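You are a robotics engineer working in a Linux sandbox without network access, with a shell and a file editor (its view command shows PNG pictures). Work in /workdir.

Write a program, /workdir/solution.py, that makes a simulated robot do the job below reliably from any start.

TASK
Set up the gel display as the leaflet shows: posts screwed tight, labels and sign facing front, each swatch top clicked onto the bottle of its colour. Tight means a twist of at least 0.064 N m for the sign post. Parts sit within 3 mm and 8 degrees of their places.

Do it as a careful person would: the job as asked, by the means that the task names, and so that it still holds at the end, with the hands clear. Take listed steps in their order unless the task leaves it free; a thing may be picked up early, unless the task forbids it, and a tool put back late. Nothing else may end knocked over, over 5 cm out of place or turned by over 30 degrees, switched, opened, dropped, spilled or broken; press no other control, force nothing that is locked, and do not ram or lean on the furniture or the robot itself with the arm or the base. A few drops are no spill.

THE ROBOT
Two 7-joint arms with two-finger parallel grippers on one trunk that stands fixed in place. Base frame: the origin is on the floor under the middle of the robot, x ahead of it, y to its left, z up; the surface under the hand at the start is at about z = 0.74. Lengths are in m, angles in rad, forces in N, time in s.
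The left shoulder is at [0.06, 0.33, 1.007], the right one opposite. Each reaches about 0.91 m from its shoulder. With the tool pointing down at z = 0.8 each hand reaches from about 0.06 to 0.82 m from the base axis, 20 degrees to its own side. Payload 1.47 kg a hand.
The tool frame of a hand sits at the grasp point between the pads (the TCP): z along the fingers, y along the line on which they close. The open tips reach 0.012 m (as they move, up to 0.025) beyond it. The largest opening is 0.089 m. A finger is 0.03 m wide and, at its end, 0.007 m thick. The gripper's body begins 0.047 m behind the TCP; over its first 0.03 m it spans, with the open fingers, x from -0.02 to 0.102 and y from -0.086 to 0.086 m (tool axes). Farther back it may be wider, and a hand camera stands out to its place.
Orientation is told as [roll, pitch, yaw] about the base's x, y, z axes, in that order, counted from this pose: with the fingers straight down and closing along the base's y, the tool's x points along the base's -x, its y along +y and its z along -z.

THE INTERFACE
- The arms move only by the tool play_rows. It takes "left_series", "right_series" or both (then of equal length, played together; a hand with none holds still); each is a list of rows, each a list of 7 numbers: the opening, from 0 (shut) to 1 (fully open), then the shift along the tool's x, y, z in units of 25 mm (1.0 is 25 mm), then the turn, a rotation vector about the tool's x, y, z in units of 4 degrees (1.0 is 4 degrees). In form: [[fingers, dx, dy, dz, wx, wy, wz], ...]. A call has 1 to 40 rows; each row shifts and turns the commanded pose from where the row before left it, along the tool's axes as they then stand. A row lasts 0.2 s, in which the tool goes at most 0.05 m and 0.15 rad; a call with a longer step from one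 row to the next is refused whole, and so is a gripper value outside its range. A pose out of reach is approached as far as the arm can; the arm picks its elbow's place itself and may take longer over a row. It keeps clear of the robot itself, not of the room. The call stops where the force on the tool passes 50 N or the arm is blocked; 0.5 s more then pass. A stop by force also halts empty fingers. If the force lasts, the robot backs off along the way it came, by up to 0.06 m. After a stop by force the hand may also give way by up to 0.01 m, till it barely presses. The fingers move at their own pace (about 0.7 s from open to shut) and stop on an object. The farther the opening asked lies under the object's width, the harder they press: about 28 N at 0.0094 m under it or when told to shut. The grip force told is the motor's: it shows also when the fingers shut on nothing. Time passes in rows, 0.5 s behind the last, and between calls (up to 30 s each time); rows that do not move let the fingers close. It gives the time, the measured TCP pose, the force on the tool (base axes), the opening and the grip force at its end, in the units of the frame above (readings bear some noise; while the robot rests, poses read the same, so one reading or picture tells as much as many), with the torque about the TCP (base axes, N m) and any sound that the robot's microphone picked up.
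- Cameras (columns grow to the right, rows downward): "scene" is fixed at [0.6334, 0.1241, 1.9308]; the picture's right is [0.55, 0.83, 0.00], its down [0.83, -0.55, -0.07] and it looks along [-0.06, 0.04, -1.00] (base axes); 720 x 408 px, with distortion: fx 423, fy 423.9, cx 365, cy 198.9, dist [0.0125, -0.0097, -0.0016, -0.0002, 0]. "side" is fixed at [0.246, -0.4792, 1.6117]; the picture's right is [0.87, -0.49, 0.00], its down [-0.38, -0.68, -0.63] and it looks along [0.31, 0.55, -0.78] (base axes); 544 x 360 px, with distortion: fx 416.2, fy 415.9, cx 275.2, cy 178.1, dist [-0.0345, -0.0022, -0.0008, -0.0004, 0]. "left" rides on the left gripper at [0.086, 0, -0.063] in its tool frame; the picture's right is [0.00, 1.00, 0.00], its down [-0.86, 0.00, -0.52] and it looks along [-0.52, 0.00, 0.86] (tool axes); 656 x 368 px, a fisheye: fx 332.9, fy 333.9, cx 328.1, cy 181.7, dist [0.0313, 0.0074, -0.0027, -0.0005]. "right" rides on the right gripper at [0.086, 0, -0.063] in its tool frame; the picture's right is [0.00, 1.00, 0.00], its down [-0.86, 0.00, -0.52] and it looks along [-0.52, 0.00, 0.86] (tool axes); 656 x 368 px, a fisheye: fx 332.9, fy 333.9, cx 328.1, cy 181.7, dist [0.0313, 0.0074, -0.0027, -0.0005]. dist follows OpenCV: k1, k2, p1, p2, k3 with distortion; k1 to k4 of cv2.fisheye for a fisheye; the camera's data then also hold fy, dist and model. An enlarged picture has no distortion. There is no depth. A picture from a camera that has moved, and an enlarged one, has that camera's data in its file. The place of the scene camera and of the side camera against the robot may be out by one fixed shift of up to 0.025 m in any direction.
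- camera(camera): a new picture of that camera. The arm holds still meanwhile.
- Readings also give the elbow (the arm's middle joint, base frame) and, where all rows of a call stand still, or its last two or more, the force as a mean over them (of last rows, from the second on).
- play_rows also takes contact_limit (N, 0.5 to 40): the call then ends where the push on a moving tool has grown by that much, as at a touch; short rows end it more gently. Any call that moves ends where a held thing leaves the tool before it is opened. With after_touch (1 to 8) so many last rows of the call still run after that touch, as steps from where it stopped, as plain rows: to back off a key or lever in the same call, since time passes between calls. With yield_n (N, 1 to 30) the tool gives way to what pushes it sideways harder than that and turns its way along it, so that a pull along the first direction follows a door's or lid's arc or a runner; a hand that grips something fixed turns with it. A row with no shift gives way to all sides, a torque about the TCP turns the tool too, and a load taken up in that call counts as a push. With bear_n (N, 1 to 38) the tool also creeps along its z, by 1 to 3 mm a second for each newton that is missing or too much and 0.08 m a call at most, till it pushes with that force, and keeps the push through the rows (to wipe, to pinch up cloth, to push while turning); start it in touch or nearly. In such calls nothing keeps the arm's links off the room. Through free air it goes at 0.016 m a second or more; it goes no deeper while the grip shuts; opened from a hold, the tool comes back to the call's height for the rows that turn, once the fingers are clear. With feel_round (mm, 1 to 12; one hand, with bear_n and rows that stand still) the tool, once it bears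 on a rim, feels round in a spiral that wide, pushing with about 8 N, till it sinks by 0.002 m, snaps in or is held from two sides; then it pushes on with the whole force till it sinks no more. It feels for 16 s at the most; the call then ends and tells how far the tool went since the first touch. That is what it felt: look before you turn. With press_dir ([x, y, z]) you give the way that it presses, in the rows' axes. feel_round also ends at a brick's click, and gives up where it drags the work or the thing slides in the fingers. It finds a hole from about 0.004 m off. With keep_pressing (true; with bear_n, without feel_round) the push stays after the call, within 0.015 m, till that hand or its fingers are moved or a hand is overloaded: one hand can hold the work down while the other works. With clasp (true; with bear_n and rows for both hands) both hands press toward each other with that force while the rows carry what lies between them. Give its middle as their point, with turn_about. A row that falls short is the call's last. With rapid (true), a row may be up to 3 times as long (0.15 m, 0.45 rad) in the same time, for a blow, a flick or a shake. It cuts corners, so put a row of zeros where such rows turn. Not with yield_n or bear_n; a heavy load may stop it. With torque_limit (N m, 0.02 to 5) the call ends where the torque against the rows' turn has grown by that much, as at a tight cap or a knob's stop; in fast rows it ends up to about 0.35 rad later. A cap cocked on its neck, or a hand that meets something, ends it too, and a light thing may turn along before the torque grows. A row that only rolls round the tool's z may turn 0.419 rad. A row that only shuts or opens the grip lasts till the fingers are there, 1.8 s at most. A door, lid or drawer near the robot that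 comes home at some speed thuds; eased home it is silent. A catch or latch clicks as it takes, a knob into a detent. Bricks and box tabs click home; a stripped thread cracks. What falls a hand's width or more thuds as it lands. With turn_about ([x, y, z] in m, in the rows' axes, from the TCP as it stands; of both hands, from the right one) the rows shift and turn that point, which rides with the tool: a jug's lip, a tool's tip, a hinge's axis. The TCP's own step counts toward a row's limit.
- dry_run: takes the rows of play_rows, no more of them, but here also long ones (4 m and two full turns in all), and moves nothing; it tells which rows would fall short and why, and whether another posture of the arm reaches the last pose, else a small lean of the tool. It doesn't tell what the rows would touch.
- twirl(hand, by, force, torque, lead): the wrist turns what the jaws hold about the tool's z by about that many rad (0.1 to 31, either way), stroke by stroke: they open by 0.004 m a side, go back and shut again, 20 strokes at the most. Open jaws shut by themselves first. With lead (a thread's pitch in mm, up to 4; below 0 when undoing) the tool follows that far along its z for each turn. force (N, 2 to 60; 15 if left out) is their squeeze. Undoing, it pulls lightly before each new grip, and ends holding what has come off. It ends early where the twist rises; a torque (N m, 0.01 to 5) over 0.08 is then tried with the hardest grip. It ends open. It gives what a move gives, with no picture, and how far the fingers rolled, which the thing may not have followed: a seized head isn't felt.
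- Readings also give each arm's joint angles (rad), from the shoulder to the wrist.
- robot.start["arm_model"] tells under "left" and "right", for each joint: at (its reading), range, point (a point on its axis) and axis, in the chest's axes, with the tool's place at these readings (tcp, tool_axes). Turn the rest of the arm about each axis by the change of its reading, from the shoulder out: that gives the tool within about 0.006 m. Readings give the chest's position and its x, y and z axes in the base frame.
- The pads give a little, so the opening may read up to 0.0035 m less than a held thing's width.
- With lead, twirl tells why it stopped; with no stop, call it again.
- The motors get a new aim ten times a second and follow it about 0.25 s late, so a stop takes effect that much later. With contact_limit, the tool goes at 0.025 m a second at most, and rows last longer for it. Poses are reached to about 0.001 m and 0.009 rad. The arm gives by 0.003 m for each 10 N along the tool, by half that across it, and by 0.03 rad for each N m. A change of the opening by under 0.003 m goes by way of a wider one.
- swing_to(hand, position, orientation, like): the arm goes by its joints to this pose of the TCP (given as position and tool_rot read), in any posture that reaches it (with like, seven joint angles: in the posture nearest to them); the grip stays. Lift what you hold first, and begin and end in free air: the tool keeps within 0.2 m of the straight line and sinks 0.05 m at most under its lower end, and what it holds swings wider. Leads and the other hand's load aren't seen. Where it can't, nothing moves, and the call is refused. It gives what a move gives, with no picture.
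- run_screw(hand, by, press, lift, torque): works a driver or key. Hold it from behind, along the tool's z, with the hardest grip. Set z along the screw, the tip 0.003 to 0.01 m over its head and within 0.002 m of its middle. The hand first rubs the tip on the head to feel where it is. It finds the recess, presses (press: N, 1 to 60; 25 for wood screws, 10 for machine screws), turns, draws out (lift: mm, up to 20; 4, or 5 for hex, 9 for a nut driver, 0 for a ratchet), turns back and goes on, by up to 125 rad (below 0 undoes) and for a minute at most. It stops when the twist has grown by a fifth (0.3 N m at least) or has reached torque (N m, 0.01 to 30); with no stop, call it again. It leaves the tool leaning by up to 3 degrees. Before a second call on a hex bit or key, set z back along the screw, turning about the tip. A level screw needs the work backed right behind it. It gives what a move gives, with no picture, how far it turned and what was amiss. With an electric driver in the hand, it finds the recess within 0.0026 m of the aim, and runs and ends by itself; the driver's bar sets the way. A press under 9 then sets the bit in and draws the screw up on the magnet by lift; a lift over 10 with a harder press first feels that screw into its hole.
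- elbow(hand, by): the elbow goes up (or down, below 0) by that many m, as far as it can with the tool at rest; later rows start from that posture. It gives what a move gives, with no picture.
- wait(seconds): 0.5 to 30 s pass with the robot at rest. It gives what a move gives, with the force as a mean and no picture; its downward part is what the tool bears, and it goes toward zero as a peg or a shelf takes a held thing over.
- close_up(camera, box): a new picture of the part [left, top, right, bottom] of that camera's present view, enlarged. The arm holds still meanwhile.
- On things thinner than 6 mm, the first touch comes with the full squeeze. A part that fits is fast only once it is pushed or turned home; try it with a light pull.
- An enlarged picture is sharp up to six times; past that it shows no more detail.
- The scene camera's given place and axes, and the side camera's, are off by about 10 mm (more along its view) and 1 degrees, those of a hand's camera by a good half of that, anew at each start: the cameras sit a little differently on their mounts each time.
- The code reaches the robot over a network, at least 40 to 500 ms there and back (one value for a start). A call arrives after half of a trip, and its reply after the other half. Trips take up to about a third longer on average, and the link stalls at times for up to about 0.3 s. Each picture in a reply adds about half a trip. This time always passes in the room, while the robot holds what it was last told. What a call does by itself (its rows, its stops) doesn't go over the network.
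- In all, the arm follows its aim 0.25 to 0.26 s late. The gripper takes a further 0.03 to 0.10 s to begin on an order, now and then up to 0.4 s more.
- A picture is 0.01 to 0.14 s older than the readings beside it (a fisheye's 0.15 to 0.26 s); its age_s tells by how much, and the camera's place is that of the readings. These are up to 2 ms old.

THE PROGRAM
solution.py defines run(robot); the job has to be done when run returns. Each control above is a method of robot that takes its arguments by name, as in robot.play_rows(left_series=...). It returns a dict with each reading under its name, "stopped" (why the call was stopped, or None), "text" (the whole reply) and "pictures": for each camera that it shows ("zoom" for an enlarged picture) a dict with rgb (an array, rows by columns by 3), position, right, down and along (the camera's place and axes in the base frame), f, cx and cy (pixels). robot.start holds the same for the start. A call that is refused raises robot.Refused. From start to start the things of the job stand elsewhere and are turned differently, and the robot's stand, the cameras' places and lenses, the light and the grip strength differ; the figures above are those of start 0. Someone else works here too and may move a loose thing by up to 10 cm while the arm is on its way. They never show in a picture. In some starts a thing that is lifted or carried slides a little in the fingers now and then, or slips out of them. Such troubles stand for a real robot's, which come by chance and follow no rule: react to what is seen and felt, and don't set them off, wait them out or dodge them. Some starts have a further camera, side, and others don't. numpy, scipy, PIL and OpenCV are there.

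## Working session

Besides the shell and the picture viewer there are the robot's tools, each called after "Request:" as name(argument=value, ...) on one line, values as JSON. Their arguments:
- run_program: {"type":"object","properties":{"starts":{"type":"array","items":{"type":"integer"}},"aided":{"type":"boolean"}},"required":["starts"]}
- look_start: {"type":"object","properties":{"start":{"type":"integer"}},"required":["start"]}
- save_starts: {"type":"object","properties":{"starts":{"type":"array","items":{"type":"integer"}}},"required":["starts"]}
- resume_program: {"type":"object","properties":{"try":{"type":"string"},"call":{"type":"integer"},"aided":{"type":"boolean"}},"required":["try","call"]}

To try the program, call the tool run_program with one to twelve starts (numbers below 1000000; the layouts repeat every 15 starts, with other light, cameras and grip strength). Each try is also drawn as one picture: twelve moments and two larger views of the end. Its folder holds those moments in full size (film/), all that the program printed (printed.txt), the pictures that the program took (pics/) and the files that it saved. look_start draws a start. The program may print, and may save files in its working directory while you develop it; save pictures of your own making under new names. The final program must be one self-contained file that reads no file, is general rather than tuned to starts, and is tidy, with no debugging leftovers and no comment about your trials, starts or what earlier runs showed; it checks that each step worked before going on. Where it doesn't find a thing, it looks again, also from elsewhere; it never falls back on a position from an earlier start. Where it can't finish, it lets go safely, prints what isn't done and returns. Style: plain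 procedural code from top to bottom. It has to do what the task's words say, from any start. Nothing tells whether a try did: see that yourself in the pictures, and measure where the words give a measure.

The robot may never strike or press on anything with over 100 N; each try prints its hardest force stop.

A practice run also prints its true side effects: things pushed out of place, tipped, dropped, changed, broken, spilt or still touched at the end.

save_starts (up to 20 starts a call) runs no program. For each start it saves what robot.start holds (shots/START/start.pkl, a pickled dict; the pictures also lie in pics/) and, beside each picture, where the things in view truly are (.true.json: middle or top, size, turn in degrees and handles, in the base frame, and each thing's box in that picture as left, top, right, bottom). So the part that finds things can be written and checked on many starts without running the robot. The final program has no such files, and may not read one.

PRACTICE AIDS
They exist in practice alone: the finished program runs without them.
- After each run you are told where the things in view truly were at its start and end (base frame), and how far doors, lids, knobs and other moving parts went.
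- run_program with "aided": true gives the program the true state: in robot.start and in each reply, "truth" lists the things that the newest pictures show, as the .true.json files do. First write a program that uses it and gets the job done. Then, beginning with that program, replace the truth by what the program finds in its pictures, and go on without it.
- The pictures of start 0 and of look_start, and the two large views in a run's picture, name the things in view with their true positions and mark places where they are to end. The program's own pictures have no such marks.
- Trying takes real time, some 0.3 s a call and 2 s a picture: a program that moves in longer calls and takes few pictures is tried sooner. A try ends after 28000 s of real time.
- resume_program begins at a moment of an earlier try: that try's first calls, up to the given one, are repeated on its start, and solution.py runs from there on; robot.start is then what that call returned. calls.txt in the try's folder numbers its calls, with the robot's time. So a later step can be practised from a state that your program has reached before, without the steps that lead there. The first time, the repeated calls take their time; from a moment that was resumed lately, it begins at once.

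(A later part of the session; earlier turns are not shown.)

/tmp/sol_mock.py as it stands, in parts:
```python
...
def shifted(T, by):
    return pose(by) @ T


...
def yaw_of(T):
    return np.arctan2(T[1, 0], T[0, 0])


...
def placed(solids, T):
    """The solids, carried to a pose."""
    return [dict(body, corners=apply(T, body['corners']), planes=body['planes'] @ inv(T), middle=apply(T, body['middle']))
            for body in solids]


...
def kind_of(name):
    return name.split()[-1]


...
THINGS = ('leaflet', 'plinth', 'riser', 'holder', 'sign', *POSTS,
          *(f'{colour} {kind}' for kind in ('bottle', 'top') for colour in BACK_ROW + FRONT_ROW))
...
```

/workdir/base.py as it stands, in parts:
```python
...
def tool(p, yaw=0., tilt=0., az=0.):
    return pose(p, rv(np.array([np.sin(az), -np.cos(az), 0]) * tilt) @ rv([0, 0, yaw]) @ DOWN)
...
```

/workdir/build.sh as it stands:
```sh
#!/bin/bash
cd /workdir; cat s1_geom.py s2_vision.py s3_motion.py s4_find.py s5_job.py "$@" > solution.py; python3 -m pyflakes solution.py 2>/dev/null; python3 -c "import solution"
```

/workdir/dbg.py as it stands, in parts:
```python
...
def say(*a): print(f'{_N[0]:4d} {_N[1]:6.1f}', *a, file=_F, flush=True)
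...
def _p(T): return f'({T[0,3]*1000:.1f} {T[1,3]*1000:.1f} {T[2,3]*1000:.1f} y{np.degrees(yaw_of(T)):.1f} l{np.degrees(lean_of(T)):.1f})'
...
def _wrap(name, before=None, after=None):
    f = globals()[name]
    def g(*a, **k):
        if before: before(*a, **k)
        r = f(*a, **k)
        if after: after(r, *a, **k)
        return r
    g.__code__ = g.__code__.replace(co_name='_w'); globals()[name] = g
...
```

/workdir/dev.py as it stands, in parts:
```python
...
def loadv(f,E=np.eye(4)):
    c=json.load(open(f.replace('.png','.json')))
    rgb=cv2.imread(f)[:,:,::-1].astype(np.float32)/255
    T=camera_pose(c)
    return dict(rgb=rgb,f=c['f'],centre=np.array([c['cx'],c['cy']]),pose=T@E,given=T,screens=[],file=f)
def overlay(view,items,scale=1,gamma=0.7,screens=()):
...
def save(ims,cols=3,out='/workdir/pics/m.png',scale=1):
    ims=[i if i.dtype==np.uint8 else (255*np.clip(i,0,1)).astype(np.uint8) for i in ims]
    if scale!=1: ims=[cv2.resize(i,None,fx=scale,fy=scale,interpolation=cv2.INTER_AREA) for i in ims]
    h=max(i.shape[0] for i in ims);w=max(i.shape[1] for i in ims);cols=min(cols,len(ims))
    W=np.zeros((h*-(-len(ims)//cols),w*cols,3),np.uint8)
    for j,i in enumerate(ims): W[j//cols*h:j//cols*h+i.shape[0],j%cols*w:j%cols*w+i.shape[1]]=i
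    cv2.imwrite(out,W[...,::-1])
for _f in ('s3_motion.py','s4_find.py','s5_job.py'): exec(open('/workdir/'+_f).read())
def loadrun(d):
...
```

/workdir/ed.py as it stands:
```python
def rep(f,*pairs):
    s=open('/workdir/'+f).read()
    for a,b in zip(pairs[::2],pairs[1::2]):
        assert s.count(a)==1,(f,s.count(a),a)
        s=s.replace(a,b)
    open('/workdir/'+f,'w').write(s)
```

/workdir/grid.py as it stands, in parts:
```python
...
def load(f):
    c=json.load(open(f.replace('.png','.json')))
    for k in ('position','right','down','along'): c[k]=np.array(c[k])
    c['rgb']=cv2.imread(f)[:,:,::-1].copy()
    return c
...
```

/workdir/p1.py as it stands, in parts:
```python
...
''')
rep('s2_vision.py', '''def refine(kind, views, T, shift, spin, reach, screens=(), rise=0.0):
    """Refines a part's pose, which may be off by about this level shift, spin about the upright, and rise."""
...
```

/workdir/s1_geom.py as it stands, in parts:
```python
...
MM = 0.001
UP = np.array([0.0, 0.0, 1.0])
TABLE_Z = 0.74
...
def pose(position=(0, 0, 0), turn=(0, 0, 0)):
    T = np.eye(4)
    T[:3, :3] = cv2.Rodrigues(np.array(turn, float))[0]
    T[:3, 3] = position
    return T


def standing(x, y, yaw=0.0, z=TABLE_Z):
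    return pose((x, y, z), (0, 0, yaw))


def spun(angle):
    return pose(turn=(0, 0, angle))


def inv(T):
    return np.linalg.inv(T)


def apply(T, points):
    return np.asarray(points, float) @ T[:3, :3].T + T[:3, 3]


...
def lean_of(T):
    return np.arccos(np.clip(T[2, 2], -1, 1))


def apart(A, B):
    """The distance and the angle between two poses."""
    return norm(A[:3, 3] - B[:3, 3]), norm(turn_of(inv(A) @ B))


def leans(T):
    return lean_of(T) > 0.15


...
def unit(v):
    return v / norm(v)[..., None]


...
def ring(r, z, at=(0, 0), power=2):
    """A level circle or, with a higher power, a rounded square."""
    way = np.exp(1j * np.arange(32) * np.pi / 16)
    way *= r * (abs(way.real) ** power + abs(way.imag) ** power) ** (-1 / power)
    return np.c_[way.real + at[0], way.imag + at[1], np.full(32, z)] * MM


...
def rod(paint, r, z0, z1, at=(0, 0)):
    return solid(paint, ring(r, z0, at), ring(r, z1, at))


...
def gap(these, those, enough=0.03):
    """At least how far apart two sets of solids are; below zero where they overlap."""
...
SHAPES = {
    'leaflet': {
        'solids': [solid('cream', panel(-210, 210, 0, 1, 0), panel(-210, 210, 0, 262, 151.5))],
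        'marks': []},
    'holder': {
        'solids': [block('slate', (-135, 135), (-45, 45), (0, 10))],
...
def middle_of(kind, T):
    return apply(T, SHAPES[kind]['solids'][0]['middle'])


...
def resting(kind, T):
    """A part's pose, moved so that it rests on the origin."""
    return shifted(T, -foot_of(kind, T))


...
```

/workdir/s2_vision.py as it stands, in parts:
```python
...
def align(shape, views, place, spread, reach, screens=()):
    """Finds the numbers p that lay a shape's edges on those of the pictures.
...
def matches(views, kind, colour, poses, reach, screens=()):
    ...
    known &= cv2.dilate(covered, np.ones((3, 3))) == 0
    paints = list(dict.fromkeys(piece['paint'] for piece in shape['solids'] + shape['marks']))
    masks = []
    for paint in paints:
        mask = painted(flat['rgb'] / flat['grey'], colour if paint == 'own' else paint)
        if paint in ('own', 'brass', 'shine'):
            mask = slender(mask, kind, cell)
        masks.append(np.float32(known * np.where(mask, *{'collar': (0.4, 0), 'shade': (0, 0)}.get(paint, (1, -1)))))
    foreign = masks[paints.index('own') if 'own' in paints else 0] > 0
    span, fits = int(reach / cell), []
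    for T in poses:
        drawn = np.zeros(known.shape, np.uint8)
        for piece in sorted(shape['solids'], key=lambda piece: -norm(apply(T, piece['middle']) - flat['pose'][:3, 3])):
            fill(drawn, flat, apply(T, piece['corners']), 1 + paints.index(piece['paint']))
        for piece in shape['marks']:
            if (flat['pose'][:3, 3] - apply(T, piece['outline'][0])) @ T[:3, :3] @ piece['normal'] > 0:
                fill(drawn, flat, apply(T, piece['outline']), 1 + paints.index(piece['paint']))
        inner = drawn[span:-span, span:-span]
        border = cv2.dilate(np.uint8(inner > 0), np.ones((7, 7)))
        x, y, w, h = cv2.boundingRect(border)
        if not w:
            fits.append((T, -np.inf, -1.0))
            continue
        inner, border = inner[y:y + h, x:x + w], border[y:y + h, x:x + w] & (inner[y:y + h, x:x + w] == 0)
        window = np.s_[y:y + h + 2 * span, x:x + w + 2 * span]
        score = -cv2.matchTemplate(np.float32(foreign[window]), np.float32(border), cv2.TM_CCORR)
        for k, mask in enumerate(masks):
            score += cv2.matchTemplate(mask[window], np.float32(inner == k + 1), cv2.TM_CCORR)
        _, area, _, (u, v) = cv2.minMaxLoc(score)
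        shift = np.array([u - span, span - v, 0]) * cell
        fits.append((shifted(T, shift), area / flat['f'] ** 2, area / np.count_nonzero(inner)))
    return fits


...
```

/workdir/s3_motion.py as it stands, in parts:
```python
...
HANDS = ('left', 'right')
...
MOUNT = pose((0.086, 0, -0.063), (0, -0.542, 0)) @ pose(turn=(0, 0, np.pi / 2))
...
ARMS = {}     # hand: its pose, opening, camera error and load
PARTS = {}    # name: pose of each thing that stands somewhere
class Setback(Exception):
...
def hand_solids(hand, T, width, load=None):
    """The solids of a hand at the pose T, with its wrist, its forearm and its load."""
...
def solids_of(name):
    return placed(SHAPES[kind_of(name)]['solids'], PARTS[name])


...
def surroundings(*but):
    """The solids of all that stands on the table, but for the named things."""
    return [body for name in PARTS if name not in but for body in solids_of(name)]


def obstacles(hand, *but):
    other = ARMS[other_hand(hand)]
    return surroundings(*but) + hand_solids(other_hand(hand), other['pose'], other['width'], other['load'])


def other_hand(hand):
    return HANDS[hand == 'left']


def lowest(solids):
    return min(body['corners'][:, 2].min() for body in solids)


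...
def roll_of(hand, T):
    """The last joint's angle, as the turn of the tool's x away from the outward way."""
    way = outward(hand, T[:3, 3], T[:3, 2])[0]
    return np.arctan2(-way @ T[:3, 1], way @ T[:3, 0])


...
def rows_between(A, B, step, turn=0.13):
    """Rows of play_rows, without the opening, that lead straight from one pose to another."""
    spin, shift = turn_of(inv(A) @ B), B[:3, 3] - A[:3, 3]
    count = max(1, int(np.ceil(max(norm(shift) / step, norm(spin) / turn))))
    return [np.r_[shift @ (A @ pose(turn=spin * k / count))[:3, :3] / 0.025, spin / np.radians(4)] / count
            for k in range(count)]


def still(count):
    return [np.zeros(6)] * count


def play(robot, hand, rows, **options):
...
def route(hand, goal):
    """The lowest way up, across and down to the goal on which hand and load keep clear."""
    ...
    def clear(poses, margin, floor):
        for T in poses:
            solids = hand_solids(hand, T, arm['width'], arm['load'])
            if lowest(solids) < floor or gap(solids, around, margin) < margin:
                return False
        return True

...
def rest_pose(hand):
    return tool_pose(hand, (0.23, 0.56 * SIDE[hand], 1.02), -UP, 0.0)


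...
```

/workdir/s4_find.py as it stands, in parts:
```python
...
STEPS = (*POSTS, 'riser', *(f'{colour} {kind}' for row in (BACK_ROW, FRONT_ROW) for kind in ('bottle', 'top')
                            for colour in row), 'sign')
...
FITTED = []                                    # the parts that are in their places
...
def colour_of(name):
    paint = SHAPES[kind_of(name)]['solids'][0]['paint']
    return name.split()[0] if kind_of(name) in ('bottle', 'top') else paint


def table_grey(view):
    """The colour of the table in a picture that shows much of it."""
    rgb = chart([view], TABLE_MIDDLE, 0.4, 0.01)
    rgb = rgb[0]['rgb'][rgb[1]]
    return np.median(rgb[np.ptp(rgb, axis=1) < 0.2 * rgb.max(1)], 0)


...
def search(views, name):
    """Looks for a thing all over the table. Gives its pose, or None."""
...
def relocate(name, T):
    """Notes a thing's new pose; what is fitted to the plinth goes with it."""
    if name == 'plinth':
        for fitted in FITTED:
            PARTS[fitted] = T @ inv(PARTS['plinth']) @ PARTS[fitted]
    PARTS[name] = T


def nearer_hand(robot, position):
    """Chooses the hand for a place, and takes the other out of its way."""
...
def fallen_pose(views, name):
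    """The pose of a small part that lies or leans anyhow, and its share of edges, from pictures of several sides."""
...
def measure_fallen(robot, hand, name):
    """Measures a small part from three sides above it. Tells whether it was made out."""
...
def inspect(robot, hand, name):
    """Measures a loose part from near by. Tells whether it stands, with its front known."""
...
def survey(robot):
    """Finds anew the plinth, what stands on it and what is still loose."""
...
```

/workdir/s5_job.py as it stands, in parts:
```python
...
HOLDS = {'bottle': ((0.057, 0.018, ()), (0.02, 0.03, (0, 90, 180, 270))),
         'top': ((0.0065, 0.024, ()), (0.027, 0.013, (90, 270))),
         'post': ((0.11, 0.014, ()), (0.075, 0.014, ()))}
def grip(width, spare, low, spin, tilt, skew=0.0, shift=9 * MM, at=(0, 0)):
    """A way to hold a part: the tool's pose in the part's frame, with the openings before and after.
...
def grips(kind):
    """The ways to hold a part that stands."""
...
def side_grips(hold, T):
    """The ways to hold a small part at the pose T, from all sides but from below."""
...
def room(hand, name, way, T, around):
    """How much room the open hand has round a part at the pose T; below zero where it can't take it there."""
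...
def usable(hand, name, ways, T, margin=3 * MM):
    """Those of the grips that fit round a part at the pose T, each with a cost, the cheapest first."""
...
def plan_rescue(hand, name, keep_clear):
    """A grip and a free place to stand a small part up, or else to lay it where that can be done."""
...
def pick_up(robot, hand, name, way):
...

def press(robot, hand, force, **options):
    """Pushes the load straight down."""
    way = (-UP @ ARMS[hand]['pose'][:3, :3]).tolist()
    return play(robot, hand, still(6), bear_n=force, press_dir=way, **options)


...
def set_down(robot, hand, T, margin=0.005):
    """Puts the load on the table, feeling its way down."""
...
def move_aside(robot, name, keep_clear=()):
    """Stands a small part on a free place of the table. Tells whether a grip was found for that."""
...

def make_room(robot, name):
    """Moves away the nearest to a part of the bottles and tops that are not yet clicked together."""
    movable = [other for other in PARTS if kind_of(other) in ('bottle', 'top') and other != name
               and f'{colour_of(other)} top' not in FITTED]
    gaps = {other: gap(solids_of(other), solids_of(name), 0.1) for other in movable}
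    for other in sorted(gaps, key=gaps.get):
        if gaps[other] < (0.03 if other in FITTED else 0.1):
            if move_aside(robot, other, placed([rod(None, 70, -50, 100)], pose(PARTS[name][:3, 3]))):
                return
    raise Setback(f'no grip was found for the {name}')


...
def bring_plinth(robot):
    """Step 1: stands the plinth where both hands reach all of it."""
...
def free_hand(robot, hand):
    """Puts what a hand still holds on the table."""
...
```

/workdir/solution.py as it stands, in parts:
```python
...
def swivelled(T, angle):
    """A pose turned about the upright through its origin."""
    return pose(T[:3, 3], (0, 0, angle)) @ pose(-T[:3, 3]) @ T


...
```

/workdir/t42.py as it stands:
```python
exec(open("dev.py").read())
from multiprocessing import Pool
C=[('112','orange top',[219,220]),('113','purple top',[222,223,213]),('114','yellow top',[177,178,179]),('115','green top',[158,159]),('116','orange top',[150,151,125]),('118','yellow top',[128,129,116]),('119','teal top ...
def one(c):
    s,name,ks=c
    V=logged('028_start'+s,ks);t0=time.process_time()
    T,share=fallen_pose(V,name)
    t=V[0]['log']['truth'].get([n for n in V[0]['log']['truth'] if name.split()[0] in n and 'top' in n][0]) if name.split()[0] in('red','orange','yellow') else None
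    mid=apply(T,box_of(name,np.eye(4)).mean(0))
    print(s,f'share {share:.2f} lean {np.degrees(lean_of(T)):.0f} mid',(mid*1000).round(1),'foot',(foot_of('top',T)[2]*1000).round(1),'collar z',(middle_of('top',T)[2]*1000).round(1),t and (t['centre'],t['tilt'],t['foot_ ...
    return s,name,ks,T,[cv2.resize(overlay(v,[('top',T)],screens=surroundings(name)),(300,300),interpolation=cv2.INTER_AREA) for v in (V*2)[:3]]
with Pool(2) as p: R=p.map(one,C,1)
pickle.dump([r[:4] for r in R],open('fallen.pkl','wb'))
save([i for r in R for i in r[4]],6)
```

```bash
cd /workdir; export OMP_NUM_THREADS=1; sed -i 's/lies(T)/leans(T)/' t29.py; python3 t42.py > /tmp/b42.txt; python3 t29.py 'runs/030_start12[1-8]' > /tmp/b29.txt; python3 - <<'E'
from ed import rep
rep('s2_vision.py',
"""            score += cv2.matchTemplate(mask[window], np.float32(inner == k + 1), cv2.TM_CCORR)
""","""            score += cv2.matchTemplate(mask[window], np.float32(inner == k + 1), cv2.TM_CCORR)
        hits = cv2.matchTemplate(own[window], np.float32(inner > 0), cv2.TM_CCORR)
        score[hits + 1 < 0.3 * hits.max()] = -inner.size
""",
"""    foreign = masks[paints.index('own') if 'own' in paints else 0] > 0
""","""    own = np.float32(masks[paints.index('own') if 'own' in paints else 0] > 0)
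""",
"np.float32(foreign[window])","own[window]")
E
python3 t50.py; python3 t42.py > /tmp/a42.txt; python3 t29.py 'runs/030_start12[1-8]' > /tmp/a29.txt; diff <(sort /tmp/b42.txt| sed 's/cpu.*//') <(sort /tmp/a42.txt| sed 's/cpu.*//') | cut -c1-120; echo; diff <(sort /tmp/b29.txt) <(sort /tmp/a29.txt) | cut -c1-200; tail -6 /tmp/a29.txt
```

```text
[0.483 0.022 0.74 ] 0.8835616438356164
[0.624 0.077 0.74 ] [(array([0.62 , 0.074, 0.747]), 0, -260, -0.47), (array([0.6  , 0.077, 0.777]), 113, 133, 0.2)]
[0.594 0.076 0.779]

scene bottle [0.23  0.274 0.297 0.305 0.307] 0.4480247868069448
near bottle 67 [0.121 0.18  0.499 0.505 0.516] ratio [0.507 0.526 0.533 0.558 0.561] d [2.379 2.481 2.599]
scene top [0.395 0.407 0.418 0.426 0.434] 0.5294634775867388
near top 68 [0.312 0.375 0.378 0.387 0.389] ratio [0.764 0.766 0.783 0.804 0.82 ] d [1.107 1.12  1.332]
scene post [0.558 0.566 0.603 0.61  0.616] 0.6669976272073638
near post 16 [0.402 0.469 0.503 0.563 0.582] ratio [0.188 0.191 0.202 0.207 0.22 ] d [3.811 4.617 9.603]
```

```bash
cd /workdir; export OMP_NUM_THREADS=1; cat > t51.py <<'E'
__name__='x'
exec(open("t50.py").read())
fs=sorted(glob.glob(d+'*zoom.png'));P0=standing(.612,.106,np.radians(-170));E={};G={}
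for h,ff in (('left',fs[5:10]),('right',fs[10:15])):
    W=[loadv(f) for f in ff]
    for v in W: v['screens']=hand_solids(h,v['given']@inv(MOUNT),.089)[2:]
    p,s=align(SHAPES['plinth'],W,lambda p,v: inv(v['pose']@pose(p[:3],p[3:6]))@P0@standing(*p[6:],0),(0.006,0.006,0.012,0.012,0.012,0.012,0.02,0.02,0.1),.02)
    E[h]=pose(p[:3],p[3:6]);G[h]=np.median([table_grey(dict(v,pose=v['given']@E[h])) for v in W],0);print(h,round(s,2))
def hv(k,h='left'):
    v=loadv(d+f'{k}_zoom.png',E[h]);v['screens']=hand_solids(h,v['given']@inv(MOUNT),.04)[2:];v['grey']=G[h];return v
name='pink top'
PARTS[name]=search([s0],name);print(middle_of('top',PARTS[name]))
ims=[]
for ks in ((758,761,764),(791,793,796),(825,827,830)):
    V=[hv(k) for k in ks]
    T,s=fallen_pose(V,name);print(ks,s,T is not None and (middle_of('top',T),np.degrees(lean_of(T))))
    ims+=[cv2.resize(overlay(v,[('top',T),('plinth',PARTS['plinth'])] if T is not None else []),(250,250),interpolation=cv2.INTER_AREA) for v in V]
    if s>.6: pickle.dump((dict(PARTS),T),open('t51.pkl','wb'))
save(ims,6)
E
python3 t51.py
```

```text
[0.483 0.022 0.74 ] 0.8835616438356164
left 0.95
right 0.97
[0.6   0.077 0.777]
(758, 761, 764) 0.9120654396728016 (array([0.626, 0.095, 0.754]), np.float64(109.56224613006191))
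(791, 793, 796) 0.9242144177449169 (array([0.626, 0.095, 0.754]), np.float64(109.66165924998805))
(825, 827, 830) 0.9425531914893617 (array([0.626, 0.095, 0.754]), np.float64(109.59387036749717))
```

View /workdir/pics/m.png

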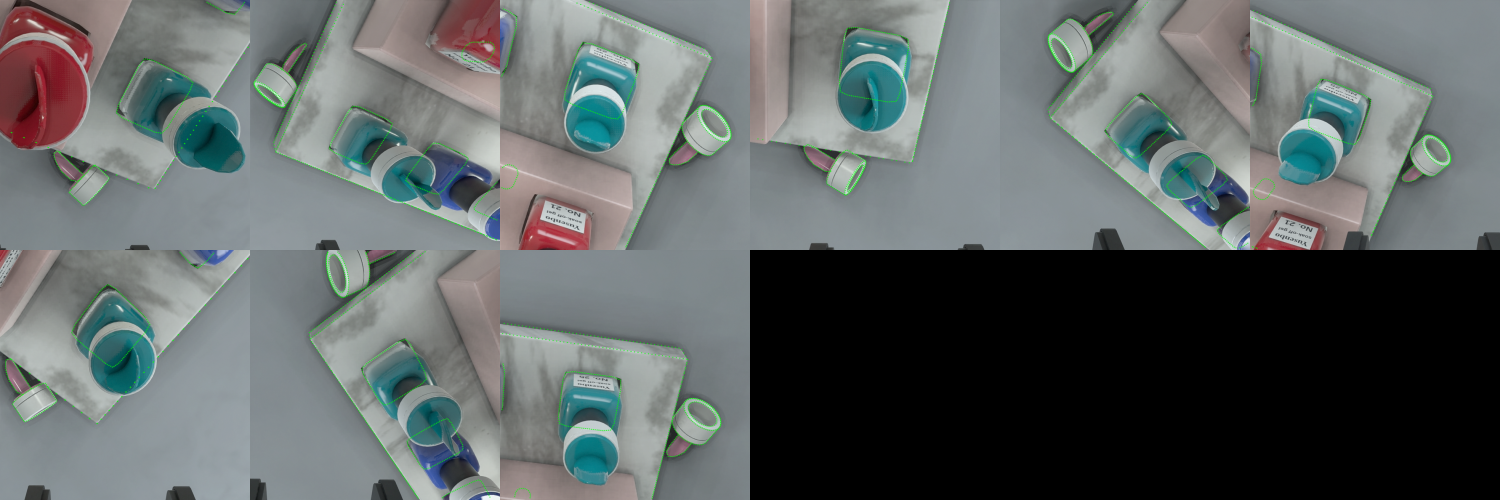

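```bash
cd /workdir; export OMP_NUM_THREADS=1; cat > t52.py <<'E'
exec(open("dev.py").read())
P,T=pickle.load(open('t51.pkl','rb'));PARTS.update(P);name='pink top';PARTS[name]=T
for h in HANDS: ARMS[h]=dict(pose=rest_pose(h),load=None,width=.04)
print('gap',gap(solids_of(name),solids_of('plinth')))
for hand in HANDS:
    print(hand,[len(usable(hand,name,side_grips(h,T),T,MM)) for h in HOLDS['top']])
    f=plan_rescue(hand,name,())
    if f:
        w=f[0];tool=T@w['pose'];c=apply(w['held'],(0,0,[h[0] for h in HOLDS['top'] if h[1]==w['width']][0]))*1000
        print(f" w {w['width']} tilt {np.degrees(w['tilt']):.0f} tool-from-vertical {np.degrees(np.arccos(-tool[2,2])):.0f} ytilt {np.degrees(np.arcsin(tool[2,1])):.0f} aside {c[0]:.0f} depth {25-c[2]:.1f} station lean {np.degrees(lean_of(f[1])):.0f}")
E
python3 t52.py
```

```text
gap 0.002822383528937489
left [0, 0]
right [0, 0]
```

```bash
cd /workdir
cat mock.py; python3 - <<'E'
import pickle,numpy as np
L=pickle.load(open('/workdir/layouts.pkl','rb'))
for i,l in (L.items() if isinstance(L,dict) else enumerate(L)):
    print(i,len(l),*[f"{n}({l[n][0,3]:.2f},{l[n][1,3]:.2f},{np.degrees(np.arctan2(l[n][1,0],l[n][0,0])):.0f})" for n in ('leaflet','holder','plinth','riser') if n in l])
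E
```

```text
"""Kinematic stand-in for the robot with perfect vision, to try the planners offline."""
import pickle,json,sys,time,numpy as np,traceback
from scipy.spatial.transform import Rotation as R
import solution as S
L=pickle.load(open('/workdir/layouts.pkl','rb'))
class Robot:
    class Refused(Exception): pass
    def __init__(s,i):
        s.start=pickle.load(open(f'/workdir/shots/{i}/start.pkl','rb'));s.T={};s.w={};s.rows=0;s.calls=0;s.want=0
        for h in S.HANDS:
            s.T[h]=S.pose(s.start[h+'_position']);s.T[h][:3,:3]=S.DOWN;s.w[h]=0.0885
    def reply(s):
        s.calls+=1;r={'stopped':None,'text':'rose to the torque','t':s.rows*.2,'heard':'snap'}
        for h in S.HANDS:
            r[h+'_position']=s.T[h][:3,3].copy();r[h+'_tool_rot']=R.from_matrix(s.T[h][:3,:3]@S.DOWN).as_euler('xyz');r[h+'_width']=s.w[h];r[h+'_joint angles']=S.posture_for(h,s.T[h])
        return r
    def play_rows(s,**k):
        for h in S.HANDS:
            for row in k.get(h+'_series',[]):
                d=np.array(row[1:4])*.025;w=np.array(row[4:])*np.radians(4)
                assert np.linalg.norm(d)<.05 and np.linalg.norm(w)<.15,row
                s.T[h]=s.T[h]@S.pose(d,w);s.w[h]=row[0]*.0885 or s.want;s.rows+=1
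            if h+'_series' in k and k.get('contact_limit',9)<4 and not any(k[h+'_series'][-1][1:]): s.T[h]=S.shifted(s.T[h],.03*S.UP)
        return s.reply()
    def swing_to(s,hand,position,orientation,like):
        s.T[hand]=S.pose(position);s.T[hand][:3,:3]=R.from_euler('xyz',orientation).as_matrix()@S.DOWN;return s.reply()
    def wait(s,**k): return s.reply()
    def elbow(s,**k): return s.reply()
    def twirl(s,**k): return s.reply()
    def close_up(s,camera,box):
        C=s.T[camera]@S.MOUNT if camera in s.T else np.eye(4);s.calls+=1
        return {'pictures':{'zoom':dict(rgb=np.zeros((9,9,3),np.uint8),f=500,cx=4,cy=4,position=C[:3,3],right=C[:3,0],down=C[:3,1],along=C[:3,2])}}
S.refine=lambda kind,views,T,*a:(T,1.0)
S.first_sight=lambda view,name:S.PARTS[name]
S.fallen_pose=lambda views,name:(S.PARTS[name],1.0)
_mr=S.make_room
S.make_room=lambda robot,name:(OUT.append('ROOM'),_mr(robot,name))
_pr=S.plan_rescue
S.plan_rescue=lambda *a:(OUT.append('resc'),_pr(*a))[1]
S.align=lambda shape,views,place,spread,*a:(np.zeros(len(spread)),1.0)
S.label_side=lambda views,T,s:T
S.nail_side=lambda views,T,s:T
S.table_grey=lambda v:np.ones(3)
S.fit_load=lambda robot,hand,eyes,b=0:(S.ARMS[hand]['load']['pose'],1.0,[S.look(robot,e,S.box_of('plinth')) for e in eyes])
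S.survey=lambda robot:[[S.rest(robot,h) for h in S.HANDS],S.audit(robot)]
_see=S.see_at_place
S.see_at_place=lambda robot,hand,name,views,least:(S.at_place(name) and _see(robot,hand,name,views,least)) or (S.look_at(robot, hand, name, 0.22, 0.7) if 0 else False)
def attempt(step,*a):
    try: step(*a);return True
    except Exception as x: OUT.append('FAIL '+repr(x)+' @'+'>'.join(f.name for f in traceback.extract_tb(x.__traceback__)[2:]));return step is S.carry_on
S.attempt=attempt
S.print=lambda *a:None
_close=S.close_on
OUT=[]
def close_on(robot,hand,name,way):
    robot.want=way['width'];w=name.split()
    OUT.append(f"{w[0][:3]}{w[-1][0].upper()}{hand[0] if (hand=='left')!=(w[-1] in('bottle','riser')) else ''}"+(f"{np.degrees(way['cost']):.0f}" if way['cost'] else ''))
    _close(robot,hand,name,way)
S.close_on=close_on
EXTRA={}
def one(i):
    tag=i;i,_,ex=i.partition(':');i=int(i)
    if L[i] is None: return f'{i} none'
    S.PARTS.clear();S.FITTED.clear();S.TIGHT.clear();OUT.clear();r=Robot(i);t0=time.time();rng=np.random.default_rng(i)
    def bearings(robot):
        S.PARTS.update(L[i])
        for n in S.THINGS:
            if n not in S.PARTS and 'top' in n: S.PARTS[n]=S.standing(.5+.05*S.THINGS.index(n)%4,-.4)
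            if n in S.PARTS and 'top' in n: S.PARTS[n]=S.standing(*S.PARTS[n][:2,3],rng.uniform(-3,3))
        exec(ex,vars(S))
        for h in S.HANDS: S.calibrate(robot,h)
    S.get_bearings=bearings
    try: S.run(r);e=''
    except S.Setback as x: e='FAIL '+str(x)+' @'+'>'.join(f.name for f in traceback.extract_tb(x.__traceback__)[2:])
    P=S.PARTS['plinth']
    return f"{i} P({P[0,3]:.2f},{P[1,3]:.2f},{np.degrees(S.yaw_of(P)):.0f}) {' '.join(OUT)} t={r.rows*.2:.0f} calls={r.calls} cpu={time.time()-t0:.0f} {e}"
if __name__=='__main__':
    from multiprocessing import Pool
    with Pool(2) as p:
        for o in p.imap(one,sys.argv[1:]): print(o,flush=True)
0 23 leaflet(0.88,0.13,-92) holder(0.77,-0.13,-82) plinth(0.72,0.17,-173) riser(0.83,0.53,106)
1 23 leaflet(0.94,0.14,-89) holder(0.84,-0.14,-82) plinth(0.68,0.20,178) riser(0.84,0.46,-107)
2 23 leaflet(0.86,0.01,-87) holder(0.77,-0.32,-95) plinth(0.58,0.03,-16) riser(0.88,0.39,151)
3 23 leaflet(0.86,-0.04,-95) holder(0.76,-0.30,-86) plinth(0.60,-0.02,-22) riser(0.87,0.25,15)
4 23 leaflet(0.88,0.12,-91) holder(0.78,-0.11,-96) plinth(0.50,0.06,-169) riser(0.90,0.51,127)
5 23 leaflet(0.90,-0.03,-87) holder(0.79,-0.32,-90) plinth(0.66,0.06,-170) riser(0.86,0.38,-84)
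6 23 leaflet(0.89,0.02,-89) holder(0.80,-0.20,-80) plinth(0.62,0.06,-3) riser(0.78,0.35,-96)
7 23 leaflet(0.87,-0.03,-90) holder(0.79,-0.23,-92) plinth(0.53,0.04,85) riser(0.80,0.14,80)
8 23 leaflet(0.89,-0.03,-91) holder(0.77,-0.42,-100) plinth(0.66,-0.12,-7) riser(0.91,0.28,-12)
9 23 leaflet(0.86,0.02,-89) holder(0.77,-0.32,-102) plinth(0.56,0.03,-5) riser(0.86,0.43,-81)
10 23 leaflet(0.89,0.15,-90) holder(0.79,-0.14,-84) plinth(0.50,0.14,-22) riser(0.86,0.53,27)
11 23 leaflet(0.86,0.20,-91) holder(0.78,-0.19,-95) plinth(0.63,0.15,90) riser(0.79,0.54,82)
12 23 leaflet(0.89,0.06,-88) holder(0.77,-0.22,-91) plinth(0.52,0.02,-6) riser(0.77,0.33,-83)
13 23 leaflet(0.86,-0.01,-92) holder(0.77,-0.21,-91) plinth(0.49,0.02,-172) riser(0.91,0.25,-1)
14 23 leaflet(0.89,-0.00,-88) holder(0.76,-0.20,-91) plinth(0.61,0.11,-170) riser(0.84,0.36,86)
15 23 leaflet(0.89,0.13,-90) holder(0.77,-0.13,-82) plinth(0.72,0.17,-173) riser(0.83,0.53,106)
16 23 leaflet(0.94,0.13,-90) holder(0.84,-0.14,-82) plinth(0.68,0.20,178) riser(0.84,0.46,-107)
17 23 leaflet(0.88,0.02,-86) holder(0.77,-0.32,-95) plinth(0.58,0.03,-16) riser(0.88,0.39,151)
18 23 leaflet(0.86,-0.04,-96) holder(0.76,-0.30,-86) plinth(0.60,-0.02,-22) riser(0.87,0.25,15)
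19 23 leaflet(0.87,0.12,-90) holder(0.78,-0.10,-96) plinth(0.50,0.06,-169) riser(0.90,0.51,127)
20 23 leaflet(0.90,-0.03,-87) holder(0.79,-0.32,-90) plinth(0.66,0.06,-170) riser(0.86,0.38,-84)
21 23 leaflet(0.89,0.01,-90) holder(0.80,-0.20,-80) plinth(0.62,0.06,-3) riser(0.78,0.35,-96)
22 19 holder(0.79,-0.23,-92) plinth(0.53,0.04,85) riser(0.80,0.14,80)
23 23 leaflet(0.88,-0.04,-93) holder(0.77,-0.42,-100) plinth(0.66,-0.12,-7) riser(0.91,0.28,-12)
24 23 leaflet(0.86,0.02,-89) holder(0.77,-0.32,-102) plinth(0.56,0.03,-5) riser(0.86,0.43,-81)
25 23 leaflet(0.88,0.14,-90) holder(0.79,-0.14,-84) plinth(0.50,0.14,-22) riser(0.86,0.53,27)
26 23 leaflet(0.87,0.20,-93) holder(0.78,-0.19,-95) plinth(0.63,0.15,90) riser(0.79,0.54,82)
27 23 leaflet(0.88,0.06,-90) holder(0.77,-0.22,-91) plinth(0.52,0.02,-6) riser(0.77,0.33,-83)
28 23 leaflet(0.86,-0.02,-93) holder(0.77,-0.21,-91) plinth(0.49,0.02,-172) riser(0.91,0.25,-1)
29 23 leaflet(0.88,-0.00,-89) holder(0.76,-0.20,-91) plinth(0.61,0.11,-170) riser(0.84,0.36,86)
30 23 leaflet(0.89,0.14,-90) holder(0.77,-0.13,-82) plinth(0.72,0.17,-173) riser(0.83,0.53,106)
31 23 leaflet(0.94,0.13,-90) holder(0.84,-0.14,-82) plinth(0.68,0.20,178) riser(0.84,0.46,-107)
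32 22 leaflet(0.86,0.02,-89) holder(0.77,-0.32,-95) plinth(0.58,0.03,-16) riser(0.88,0.39,151)
33 23 leaflet(0.86,-0.04,-97) holder(0.76,-0.30,-86) plinth(0.60,-0.02,-22) riser(0.87,0.25,15)
34 23 leaflet(0.87,0.11,-92) holder(0.78,-0.11,-96) plinth(0.50,0.06,-169) riser(0.90,0.51,127)
```

```bash
cd /workdir; export OMP_NUM_THREADS=1; ./build.sh; cat > genlay.py <<'E'
"""new layouts drawn like the known ones -> layouts2.pkl (mock2.py runs them)"""
import pickle,numpy as np,itertools
import solution as S
L=pickle.load(open('layouts.pkl','rb'))[:15] if isinstance(pickle.load(open('layouts.pkl','rb')),list) else None
G=('holder','sign',*S.POSTS)
def body(n,T): return S.placed(S.SHAPES[S.kind_of(n)]['solids'][:1],T)
gs={}
for l in L:
    for a,b in itertools.combinations(l,2):
        if a in G and b in G: continue
        k=tuple(sorted((S.kind_of(a),S.kind_of(b))));gs[k]=min(gs.get(k,1),S.gap(body(a,l[a]),body(b,l[b]),.1))
print({k:round(v*1000) for k,v in gs.items() if v<.06})
rng=np.random.default_rng(0);out=[]
while len(out)<240:
    base=L[rng.integers(15)];off=base['leaflet'][:3,3]+[rng.uniform(-.02,.02),rng.uniform(-.03,.03),0]
    new={'leaflet':S.standing(*off[:2],S.yaw_of(base['leaflet']))}
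    def rel(n):
        l=L[rng.integers(15)];return l,S.shifted(l[n],(off-l['leaflet'][:3,3])*(.6,1,0))
    def free(d): return all(S.gap(body(n,T),body(m,U),.1)>=min(.03,.8*gs.get(tuple(sorted((S.kind_of(n),S.kind_of(m)))),0)) for n,T in d.items() for m,U in new.items())
    ok=True
    for n in ('holder','plinth','riser',*S.THINGS[7:]):
        for _ in range(60):
            l,T=rel(n);j=.015 if n=='holder' else .03
            T=S.swivelled(S.shifted(T,[*rng.uniform(-j,j,2),0]),rng.uniform(-.1,.1) if n=='holder' else rng.uniform(-.3,.3)+(rng.integers(4)*np.pi/2 if rng.random()<.3 else 0))
            d={m:T@S.inv(l['holder'])@l[m] for m in G} if n=='holder' else {n:T}
            if free(d) and -.48<T[1,3]<.61: new.update(d);break
        else: ok=False;break
    if ok: out.append(new)
pickle.dump(out,open('layouts2.pkl','wb'))
for n in ('plinth','riser','sign'): p=np.array([l[n][:2,3] for l in out]);print(n,p.min(0).round(2),p.max(0).round(2))
E
python3 genlay.py; sed -e "s#layouts.pkl#layouts2.pkl#; s#shots/{i}/#shots/{i%15}/#; s/^import solution as S/import sol_mock as S/" mock.py > mock2.py; cp solution.py sol_mock.py; (python3 mock2.py $(seq 0 119) > /tmp/mock2.txt 2>&1 &)
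```

```text
{('plinth', 'sign'): 55, ('plinth', 'riser'): 59, ('bottle', 'plinth'): 18, ('plinth', 'top'): 27, ('holder', 'plinth'): 26, ('leaflet', 'plinth'): 13, ('sign', 'top'): 34, ('leaflet', 'sign'): 36, ('bottle', 'riser'): 33, ('riser', 'top'): 59, ('leaflet', 'riser'): 30, ('bottle', 'bottle'): 19, ('bottle', 'leaflet'): 42, ('post', 'top'): 43, ('top', 'top'): 19, ('holder', 'top'): 19, ('holder', 'leaflet'): 23}
plinth [ 0.46 -0.11] [0.73 0.33]
riser [0.74 0.15] [0.97 0.6 ]
sign [ 0.75 -0.46] [0.87 0.02]
```

```bash
cd /workdir; export OMP_NUM_THREADS=1; python3 - <<'E'
from ed import rep
rep('s5_job.py',
'''def press(robot, hand, force, **options):
    """Pushes the load straight down."""
    way = (-UP @ ARMS[hand]['pose'][:3, :3]).tolist()
    return play(robot, hand, still(6), bear_n=force, press_dir=way, **options)
''','''def press(robot, hand, force, rows=(), **options):
    """Pushes straight down, on the spot or along these rows."""
    way = (-UP @ ARMS[hand]['pose'][:3, :3]).tolist()
    return play(robot, hand, rows or still(6), bear_n=force, press_dir=way, **options)
''',
'''def make_room(robot, name):
    """Moves away the nearest to a part of the bottles and tops that are not yet clicked together."""
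    movable = [other for other in PARTS if kind_of(other) in ('bottle', 'top') and other != name
               and f'{colour_of(other)} top' not in FITTED]
''','''def walls(name, *but):
    """The solids round a part, without those that it rests on."""
    foot = lowest(solids_of(name))
    return [body for body in surroundings(name, *but) if body['corners'][:, 2].max() > foot + 4 * MM]


def roll_clear(robot, name):
    """Lays the shut fingers on a fallen part and draws it into the open. Tells whether they got at it."""
    body, around = solids_of(name), walls(name)
    away = max(ring(1, 0) / MM, key=lambda way: gap(placed(body, pose(0.02 * way)), around, 0.05))
    x, y = (body[0]['middle'] - 6 * MM * away)[:2]
    start = standing(x, y, np.arctan2(away[1], away[0]), body[0]['corners'][:, 2].max())
    ways = [grip(0, 0, 0, spin + turn, tilt, shift=0) for spin, turn, tilt in
            itertools.product((0, np.pi), (0, 0.4, -0.4), (0, 0.15, -0.15, 0.3, -0.3, 0.45, -0.45))]
    for hand in sorted(HANDS, key=lambda hand: apart(ARMS[hand]['pose'], start)[0]):
        rest(robot, other_hand(hand))
        onward = [way for _, way in usable(hand, name, ways, shifted(start, 0.036 * away - 5 * MM * UP), MM)]
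        for _, way in usable(hand, name, onward, start, MM):
            arm = ARMS[hand]
            open_to(robot, hand, 0)
            travel(robot, hand, shifted(start, 0.008 * UP) @ way['pose'])
            press(robot, hand, 2)
            press(robot, hand, 2, rows_between(arm['pose'], shifted(arm['pose'], 0.036 * away), 2 * MM) + still(2))
            PARTS[name] = shifted(PARTS[name], 0.02 * away)
            line(robot, hand, shifted(arm['pose'], 0.04 * UP), 0.005)
            open_to(robot, hand, 0.04)
            return True
    return False


def make_room(robot, name):
    """Draws a part off what it has fallen against, or moves away the nearest bottle or top that is not yet clicked."""
    movable = [other for other in PARTS if kind_of(other) in ('bottle', 'top') and other != name
               and f'{colour_of(other)} top' not in FITTED]
    if leans(PARTS[name]) and gap(solids_of(name), walls(name, *movable)) < 0.025 and roll_clear(robot, name):
        return
''')
E
cat > t53.py <<'E'
# offline: lying top round the finished display: grip? roll_clear? grip after?
exec(open("dev.py").read())
from multiprocessing import Pool
P0,T0=pickle.load(open('t51.pkl','rb'));name='pink top'
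LOG=[]
def rest(r,h): pass
def open_to(*a): pass
def press(*a): pass
def line(*a): pass
def travel(r,h,goal):
    route(h,goal);LOG.append(f'{h[0]} tilt {np.degrees(np.arccos(-goal[2,2])):.0f}')
def one(i):
    rng=np.random.default_rng(i);PARTS.clear();PARTS.update(P0);FITTED[:]=STEPS[:-2];LOG.clear()
    for h in HANDS: ARMS[h]=dict(pose=rest_pose(h),load=None,width=0)
    if i: relocate('plinth',standing(.47,.02,rng.choice([0,np.pi,np.pi/2])+rng.uniform(-.3,.3)))
    P=PARTS['plinth'];T=T0
    if i:
        side=i%4;n=apply(spun(yaw_of(P)+side*np.pi/2),(1,0,0));al=np.cross(UP,n);hw=(.14,.076)[side%2];hl=(.076,.14)[side%2]
        T=spun(np.arctan2(n[1],n[0])+rng.choice([0,np.pi])+rng.uniform(-.7,.7))@resting('top',pose(turn=(np.radians(110),0,0))@spun(np.pi/2))
        T=shifted(T,P[:3,3]+n*(hw+.05)+al*rng.uniform(-hl,hl)*.9)
        T=shifted(T,-n*(gap(placed(SHAPES['top']['solids'],T),solids_of('plinth')[:1],.1)-.002))
    PARTS[name]=T
    for k in range(4):
        if any(plan_rescue(h,name,()) for h in HANDS): LOG.append('grip');break
        try:
            if not roll_clear(None,name): LOG.append('NO WAY');break
        except Setback as e: LOG.append(str(e));break
    return f'{i} side {i%4} {LOG}'
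with Pool(2) as p:
    for o in p.imap(one,range(int(sys.argv[1]))): print(o,flush=True)
E
timeout 560 python3 t53.py 25; wc -l /tmp/mock2.txt
```

```text
0 side 0 ['l tilt 9', 'grip']
1 side 1 ['r tilt 26', 'grip']
2 side 2 ['grip']
3 side 3 ['grip']
4 side 0 ['grip']
5 side 1 ['grip']
6 side 2 ['NO WAY']
7 side 3 ['grip']
8 side 0 ['grip']
9 side 1 ['grip']
10 side 2 ['grip']
11 side 3 ['grip']
12 side 0 ['l tilt 9', 'grip']
13 side 1 ['grip']
14 side 2 ['r tilt 17', 'grip']
15 side 3 ['grip']
16 side 0 ['grip']
17 side 1 ['grip']
18 side 2 ['grip']
19 side 3 ['grip']
20 side 0 ['grip']
21 side 1 ['l tilt 26', 'grip']
22 side 2 ['grip']
23 side 3 ['grip']
24 side 0 ['grip']
3 /tmp/mock2.txt
```

```bash
cd /workdir; export OMP_NUM_THREADS=1
cat > t54.py <<'E'
src=open('t53.py').read().split('with Pool')[0];exec(src)
print(one(6));P=PARTS['plinth'];print((inv(P)@PARTS[name])[:3,3],np.degrees(yaw_of(P)),PARTS[name][:3,3])
body, around = solids_of(name), walls(name)
away = max(ring(1, 0) / MM, key=lambda way: gap(placed(body, pose(0.02 * way)), around, 0.05));print(away@P[:3,:3])
x, y = (body[0]['middle'] - 6 * MM * away)[:2]
start = standing(x, y, np.arctan2(away[1], away[0]), body[0]['corners'][:, 2].max())
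for hand in HANDS:
  for spin in (0,np.pi):
    print(hand,spin,[[round(room(hand,name,grip(0,0,0,spin+turn,tilt,shift=0),start,obstacles(hand,name))*1000) for tilt in (-.6,-.45,-.3,0,.3,.45,.6)] for turn in (0,.4,-.4)])
E
python3 t54.py; cat > e15.py <<'E'

# practice only: lay tops against the plinth's wall and recover them
def work(robot):
    bring_plinth(robot)
    names = sorted((n for n in PARTS if 'top' in n), key=lambda n: PARTS[n][0, 3])[:4]
    for i, name in enumerate(names):
        P = PARTS['plinth']; spots = []
        for side in range(4):
            n = apply(spun(yaw_of(P) + side * np.pi / 2), (1, 0, 0)); al = np.cross(UP, n); hw, hl = (.14, .076)[side % 2], (.076, .14)[side % 2]
            for s in (0, .04, -.04):
                p = P[:3, 3] + n * (hw + .03) + al * s
                if p[0] > .33 and gap(placed([rod(None, 40, 0, 30)], pose(p + .02 * n)), surroundings('plinth', name)) > .01: spots.append((side, p, n, al))
        side, p, n, al = spots[(3 * i + i // 2) % len(spots)]; al = al * (1, -1)[i % 2]
        hand = nearer_hand(robot, PARTS[name][:3, 3]); inspect(robot, hand, name); T = standing(*p[:2], i * 1.3)
        way = next(w for _, w in usable(hand, name, grips('top'), PARTS[name]) if usable(hand, name, [w], T))
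        pick_up(robot, hand, name, way); set_down(robot, hand, T); open_to(robot, hand, 0)
        def push(a, b, **k):
            d = unit(b - a); G = min((standing(*a[:2], np.arctan2(d[1], d[0]) + s, a[2] + .025) @ pose(turn=(0, np.pi, 0)) for s in (np.pi / 2, -np.pi / 2)), key=lambda G: abs(roll_of(hand, G)))
            open_to(robot, hand, 0); travel(robot, hand, G)
            play(robot, hand, rows_between(G, shifted(G, b - a), .003) + still(2), contact_limit=3); line(robot, hand, shifted(ARMS[hand]['pose'], .05 * UP - .004 * d)); open_to(robot, hand, .04)
        push(p - .028 * al + .03 * UP, p + .022 * al + .03 * UP)
        PARTS[name] = shifted(PARTS[name], .02 * al); measure_fallen(robot, hand, name); m = middle_of('top', PARTS[name]); m[2] = TABLE_Z + .004
        m = m + .006 * unit(PARTS[name][:3, 2] * (1, 1, 0)); g = (m - p) @ n + .03
        push(m + .04 * n, m - (g - .033) * n); PARTS[name] = shifted(PARTS[name], -(g - .013) * n)
        say('LAID', name, 'side', side)
        for _ in range(4):
            try:
                if move_aside(robot, name): say('RECOVERED', _p(PARTS[name])); break
                say(' gap', round(1000 * gap(solids_of(name), walls(name)), 1), 'axis.n', round(PARTS[name][:3, 2] @ n, 2)); make_room(robot, name)
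            except _Setback:
                for h in HANDS: free_hand(robot, h)
                survey(robot)
    STEPS_DONE.append(1)
STEPS_DONE = []
_carry = carry_on
def carry_on(robot):
    if not STEPS_DONE: STEPS_DONE.append(0); _carry(robot)
_wrap('roll_clear', after=lambda r, robot, name: say('ROLLED', r))
E
./build.sh dbg.py e15.py; cat /tmp/mock2.txt | grep -c . ; grep "FAIL\|ROOM\|resc" /tmp/mock2.txt | cut -c1-400
```

```text
6 side 2 ['NO WAY']
[-0.154  0.023  0.016] 174.61204938812872 [ 0.621 -0.018  0.756]
[-0.996 -0.094  0.   ]
left 0 [[-41, -37, -19, -7, -1000, -1000, -1000], [-39, -39, -30, -2, -1000, -1000, -1000], [-1000, -1000, -1000, -1000, -1000, -1000, -1000]]
left 3.141592653589793 [[-1000, -1000, -1000, -9, -19, -37, -41], [-1000, -1000, -1000, -7, -30, -39, -39], [-1000, -1000, -1000, -6, -21, -37, -40]]
right 0 [[-41, -37, -19, -7, -1000, -1000, -1000], [-1000, -1000, -1000, -1000, -1000, -1000, -1000], [-40, -37, -21, -6, -1000, -1000, -1000]]
right 3.141592653589793 [[-1000, -1000, -1000, -9, -19, -37, -41], [-1000, -1000, -1000, -7, -30, -39, -39], [-1000, -1000, -1000, -6, -21, -37, -40]]
4
```

```bash
ps aux | grep mock2 | head -4 | cut -c1-110; cat /tmp/mock2.txt | cut -c1-250
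```

```text
agent     5410  0.0  0.0   4320  2692 ?        S    19:08   0:00 grep mock2
0 P(0.49,0.07,132) pliPl44 firP10 firP secP secP risR30 risR redB oraB yelB10 greB redT oraT yelT greT teaB bluB purB pinB teaT bluT purT pinT sigS15 t=1068 calls=528 cpu=59 
1 P(0.47,0.04,-175) pliPl44 firP10 firP secP10 secP risR30 risR redB oraB yelB20 yelB greB redT oraT yelT greT teaB bluB purB pinB teaT bluT purTl20 purTl pinT sigS22 t=1221 calls=577 cpu=69 
2 P(0.46,0.07,115) pliPl44 firP10 firP secP10 secP risR40 risR redB oraB yelB greB redT oraT yelT10 greT teaB bluB10 purB pinB teaT bluT purT pinT sigS22 t=1106 calls=530 cpu=139 
3 P(0.46,-0.01,-169) pliP44 firP10 firP secP secP risR30 risR redB oraB yelB greB redT oraT yelT greT teaB bluB purB pinB teaT bluT purT pinT sigS15 t=1114 calls=528 cpu=137 
```

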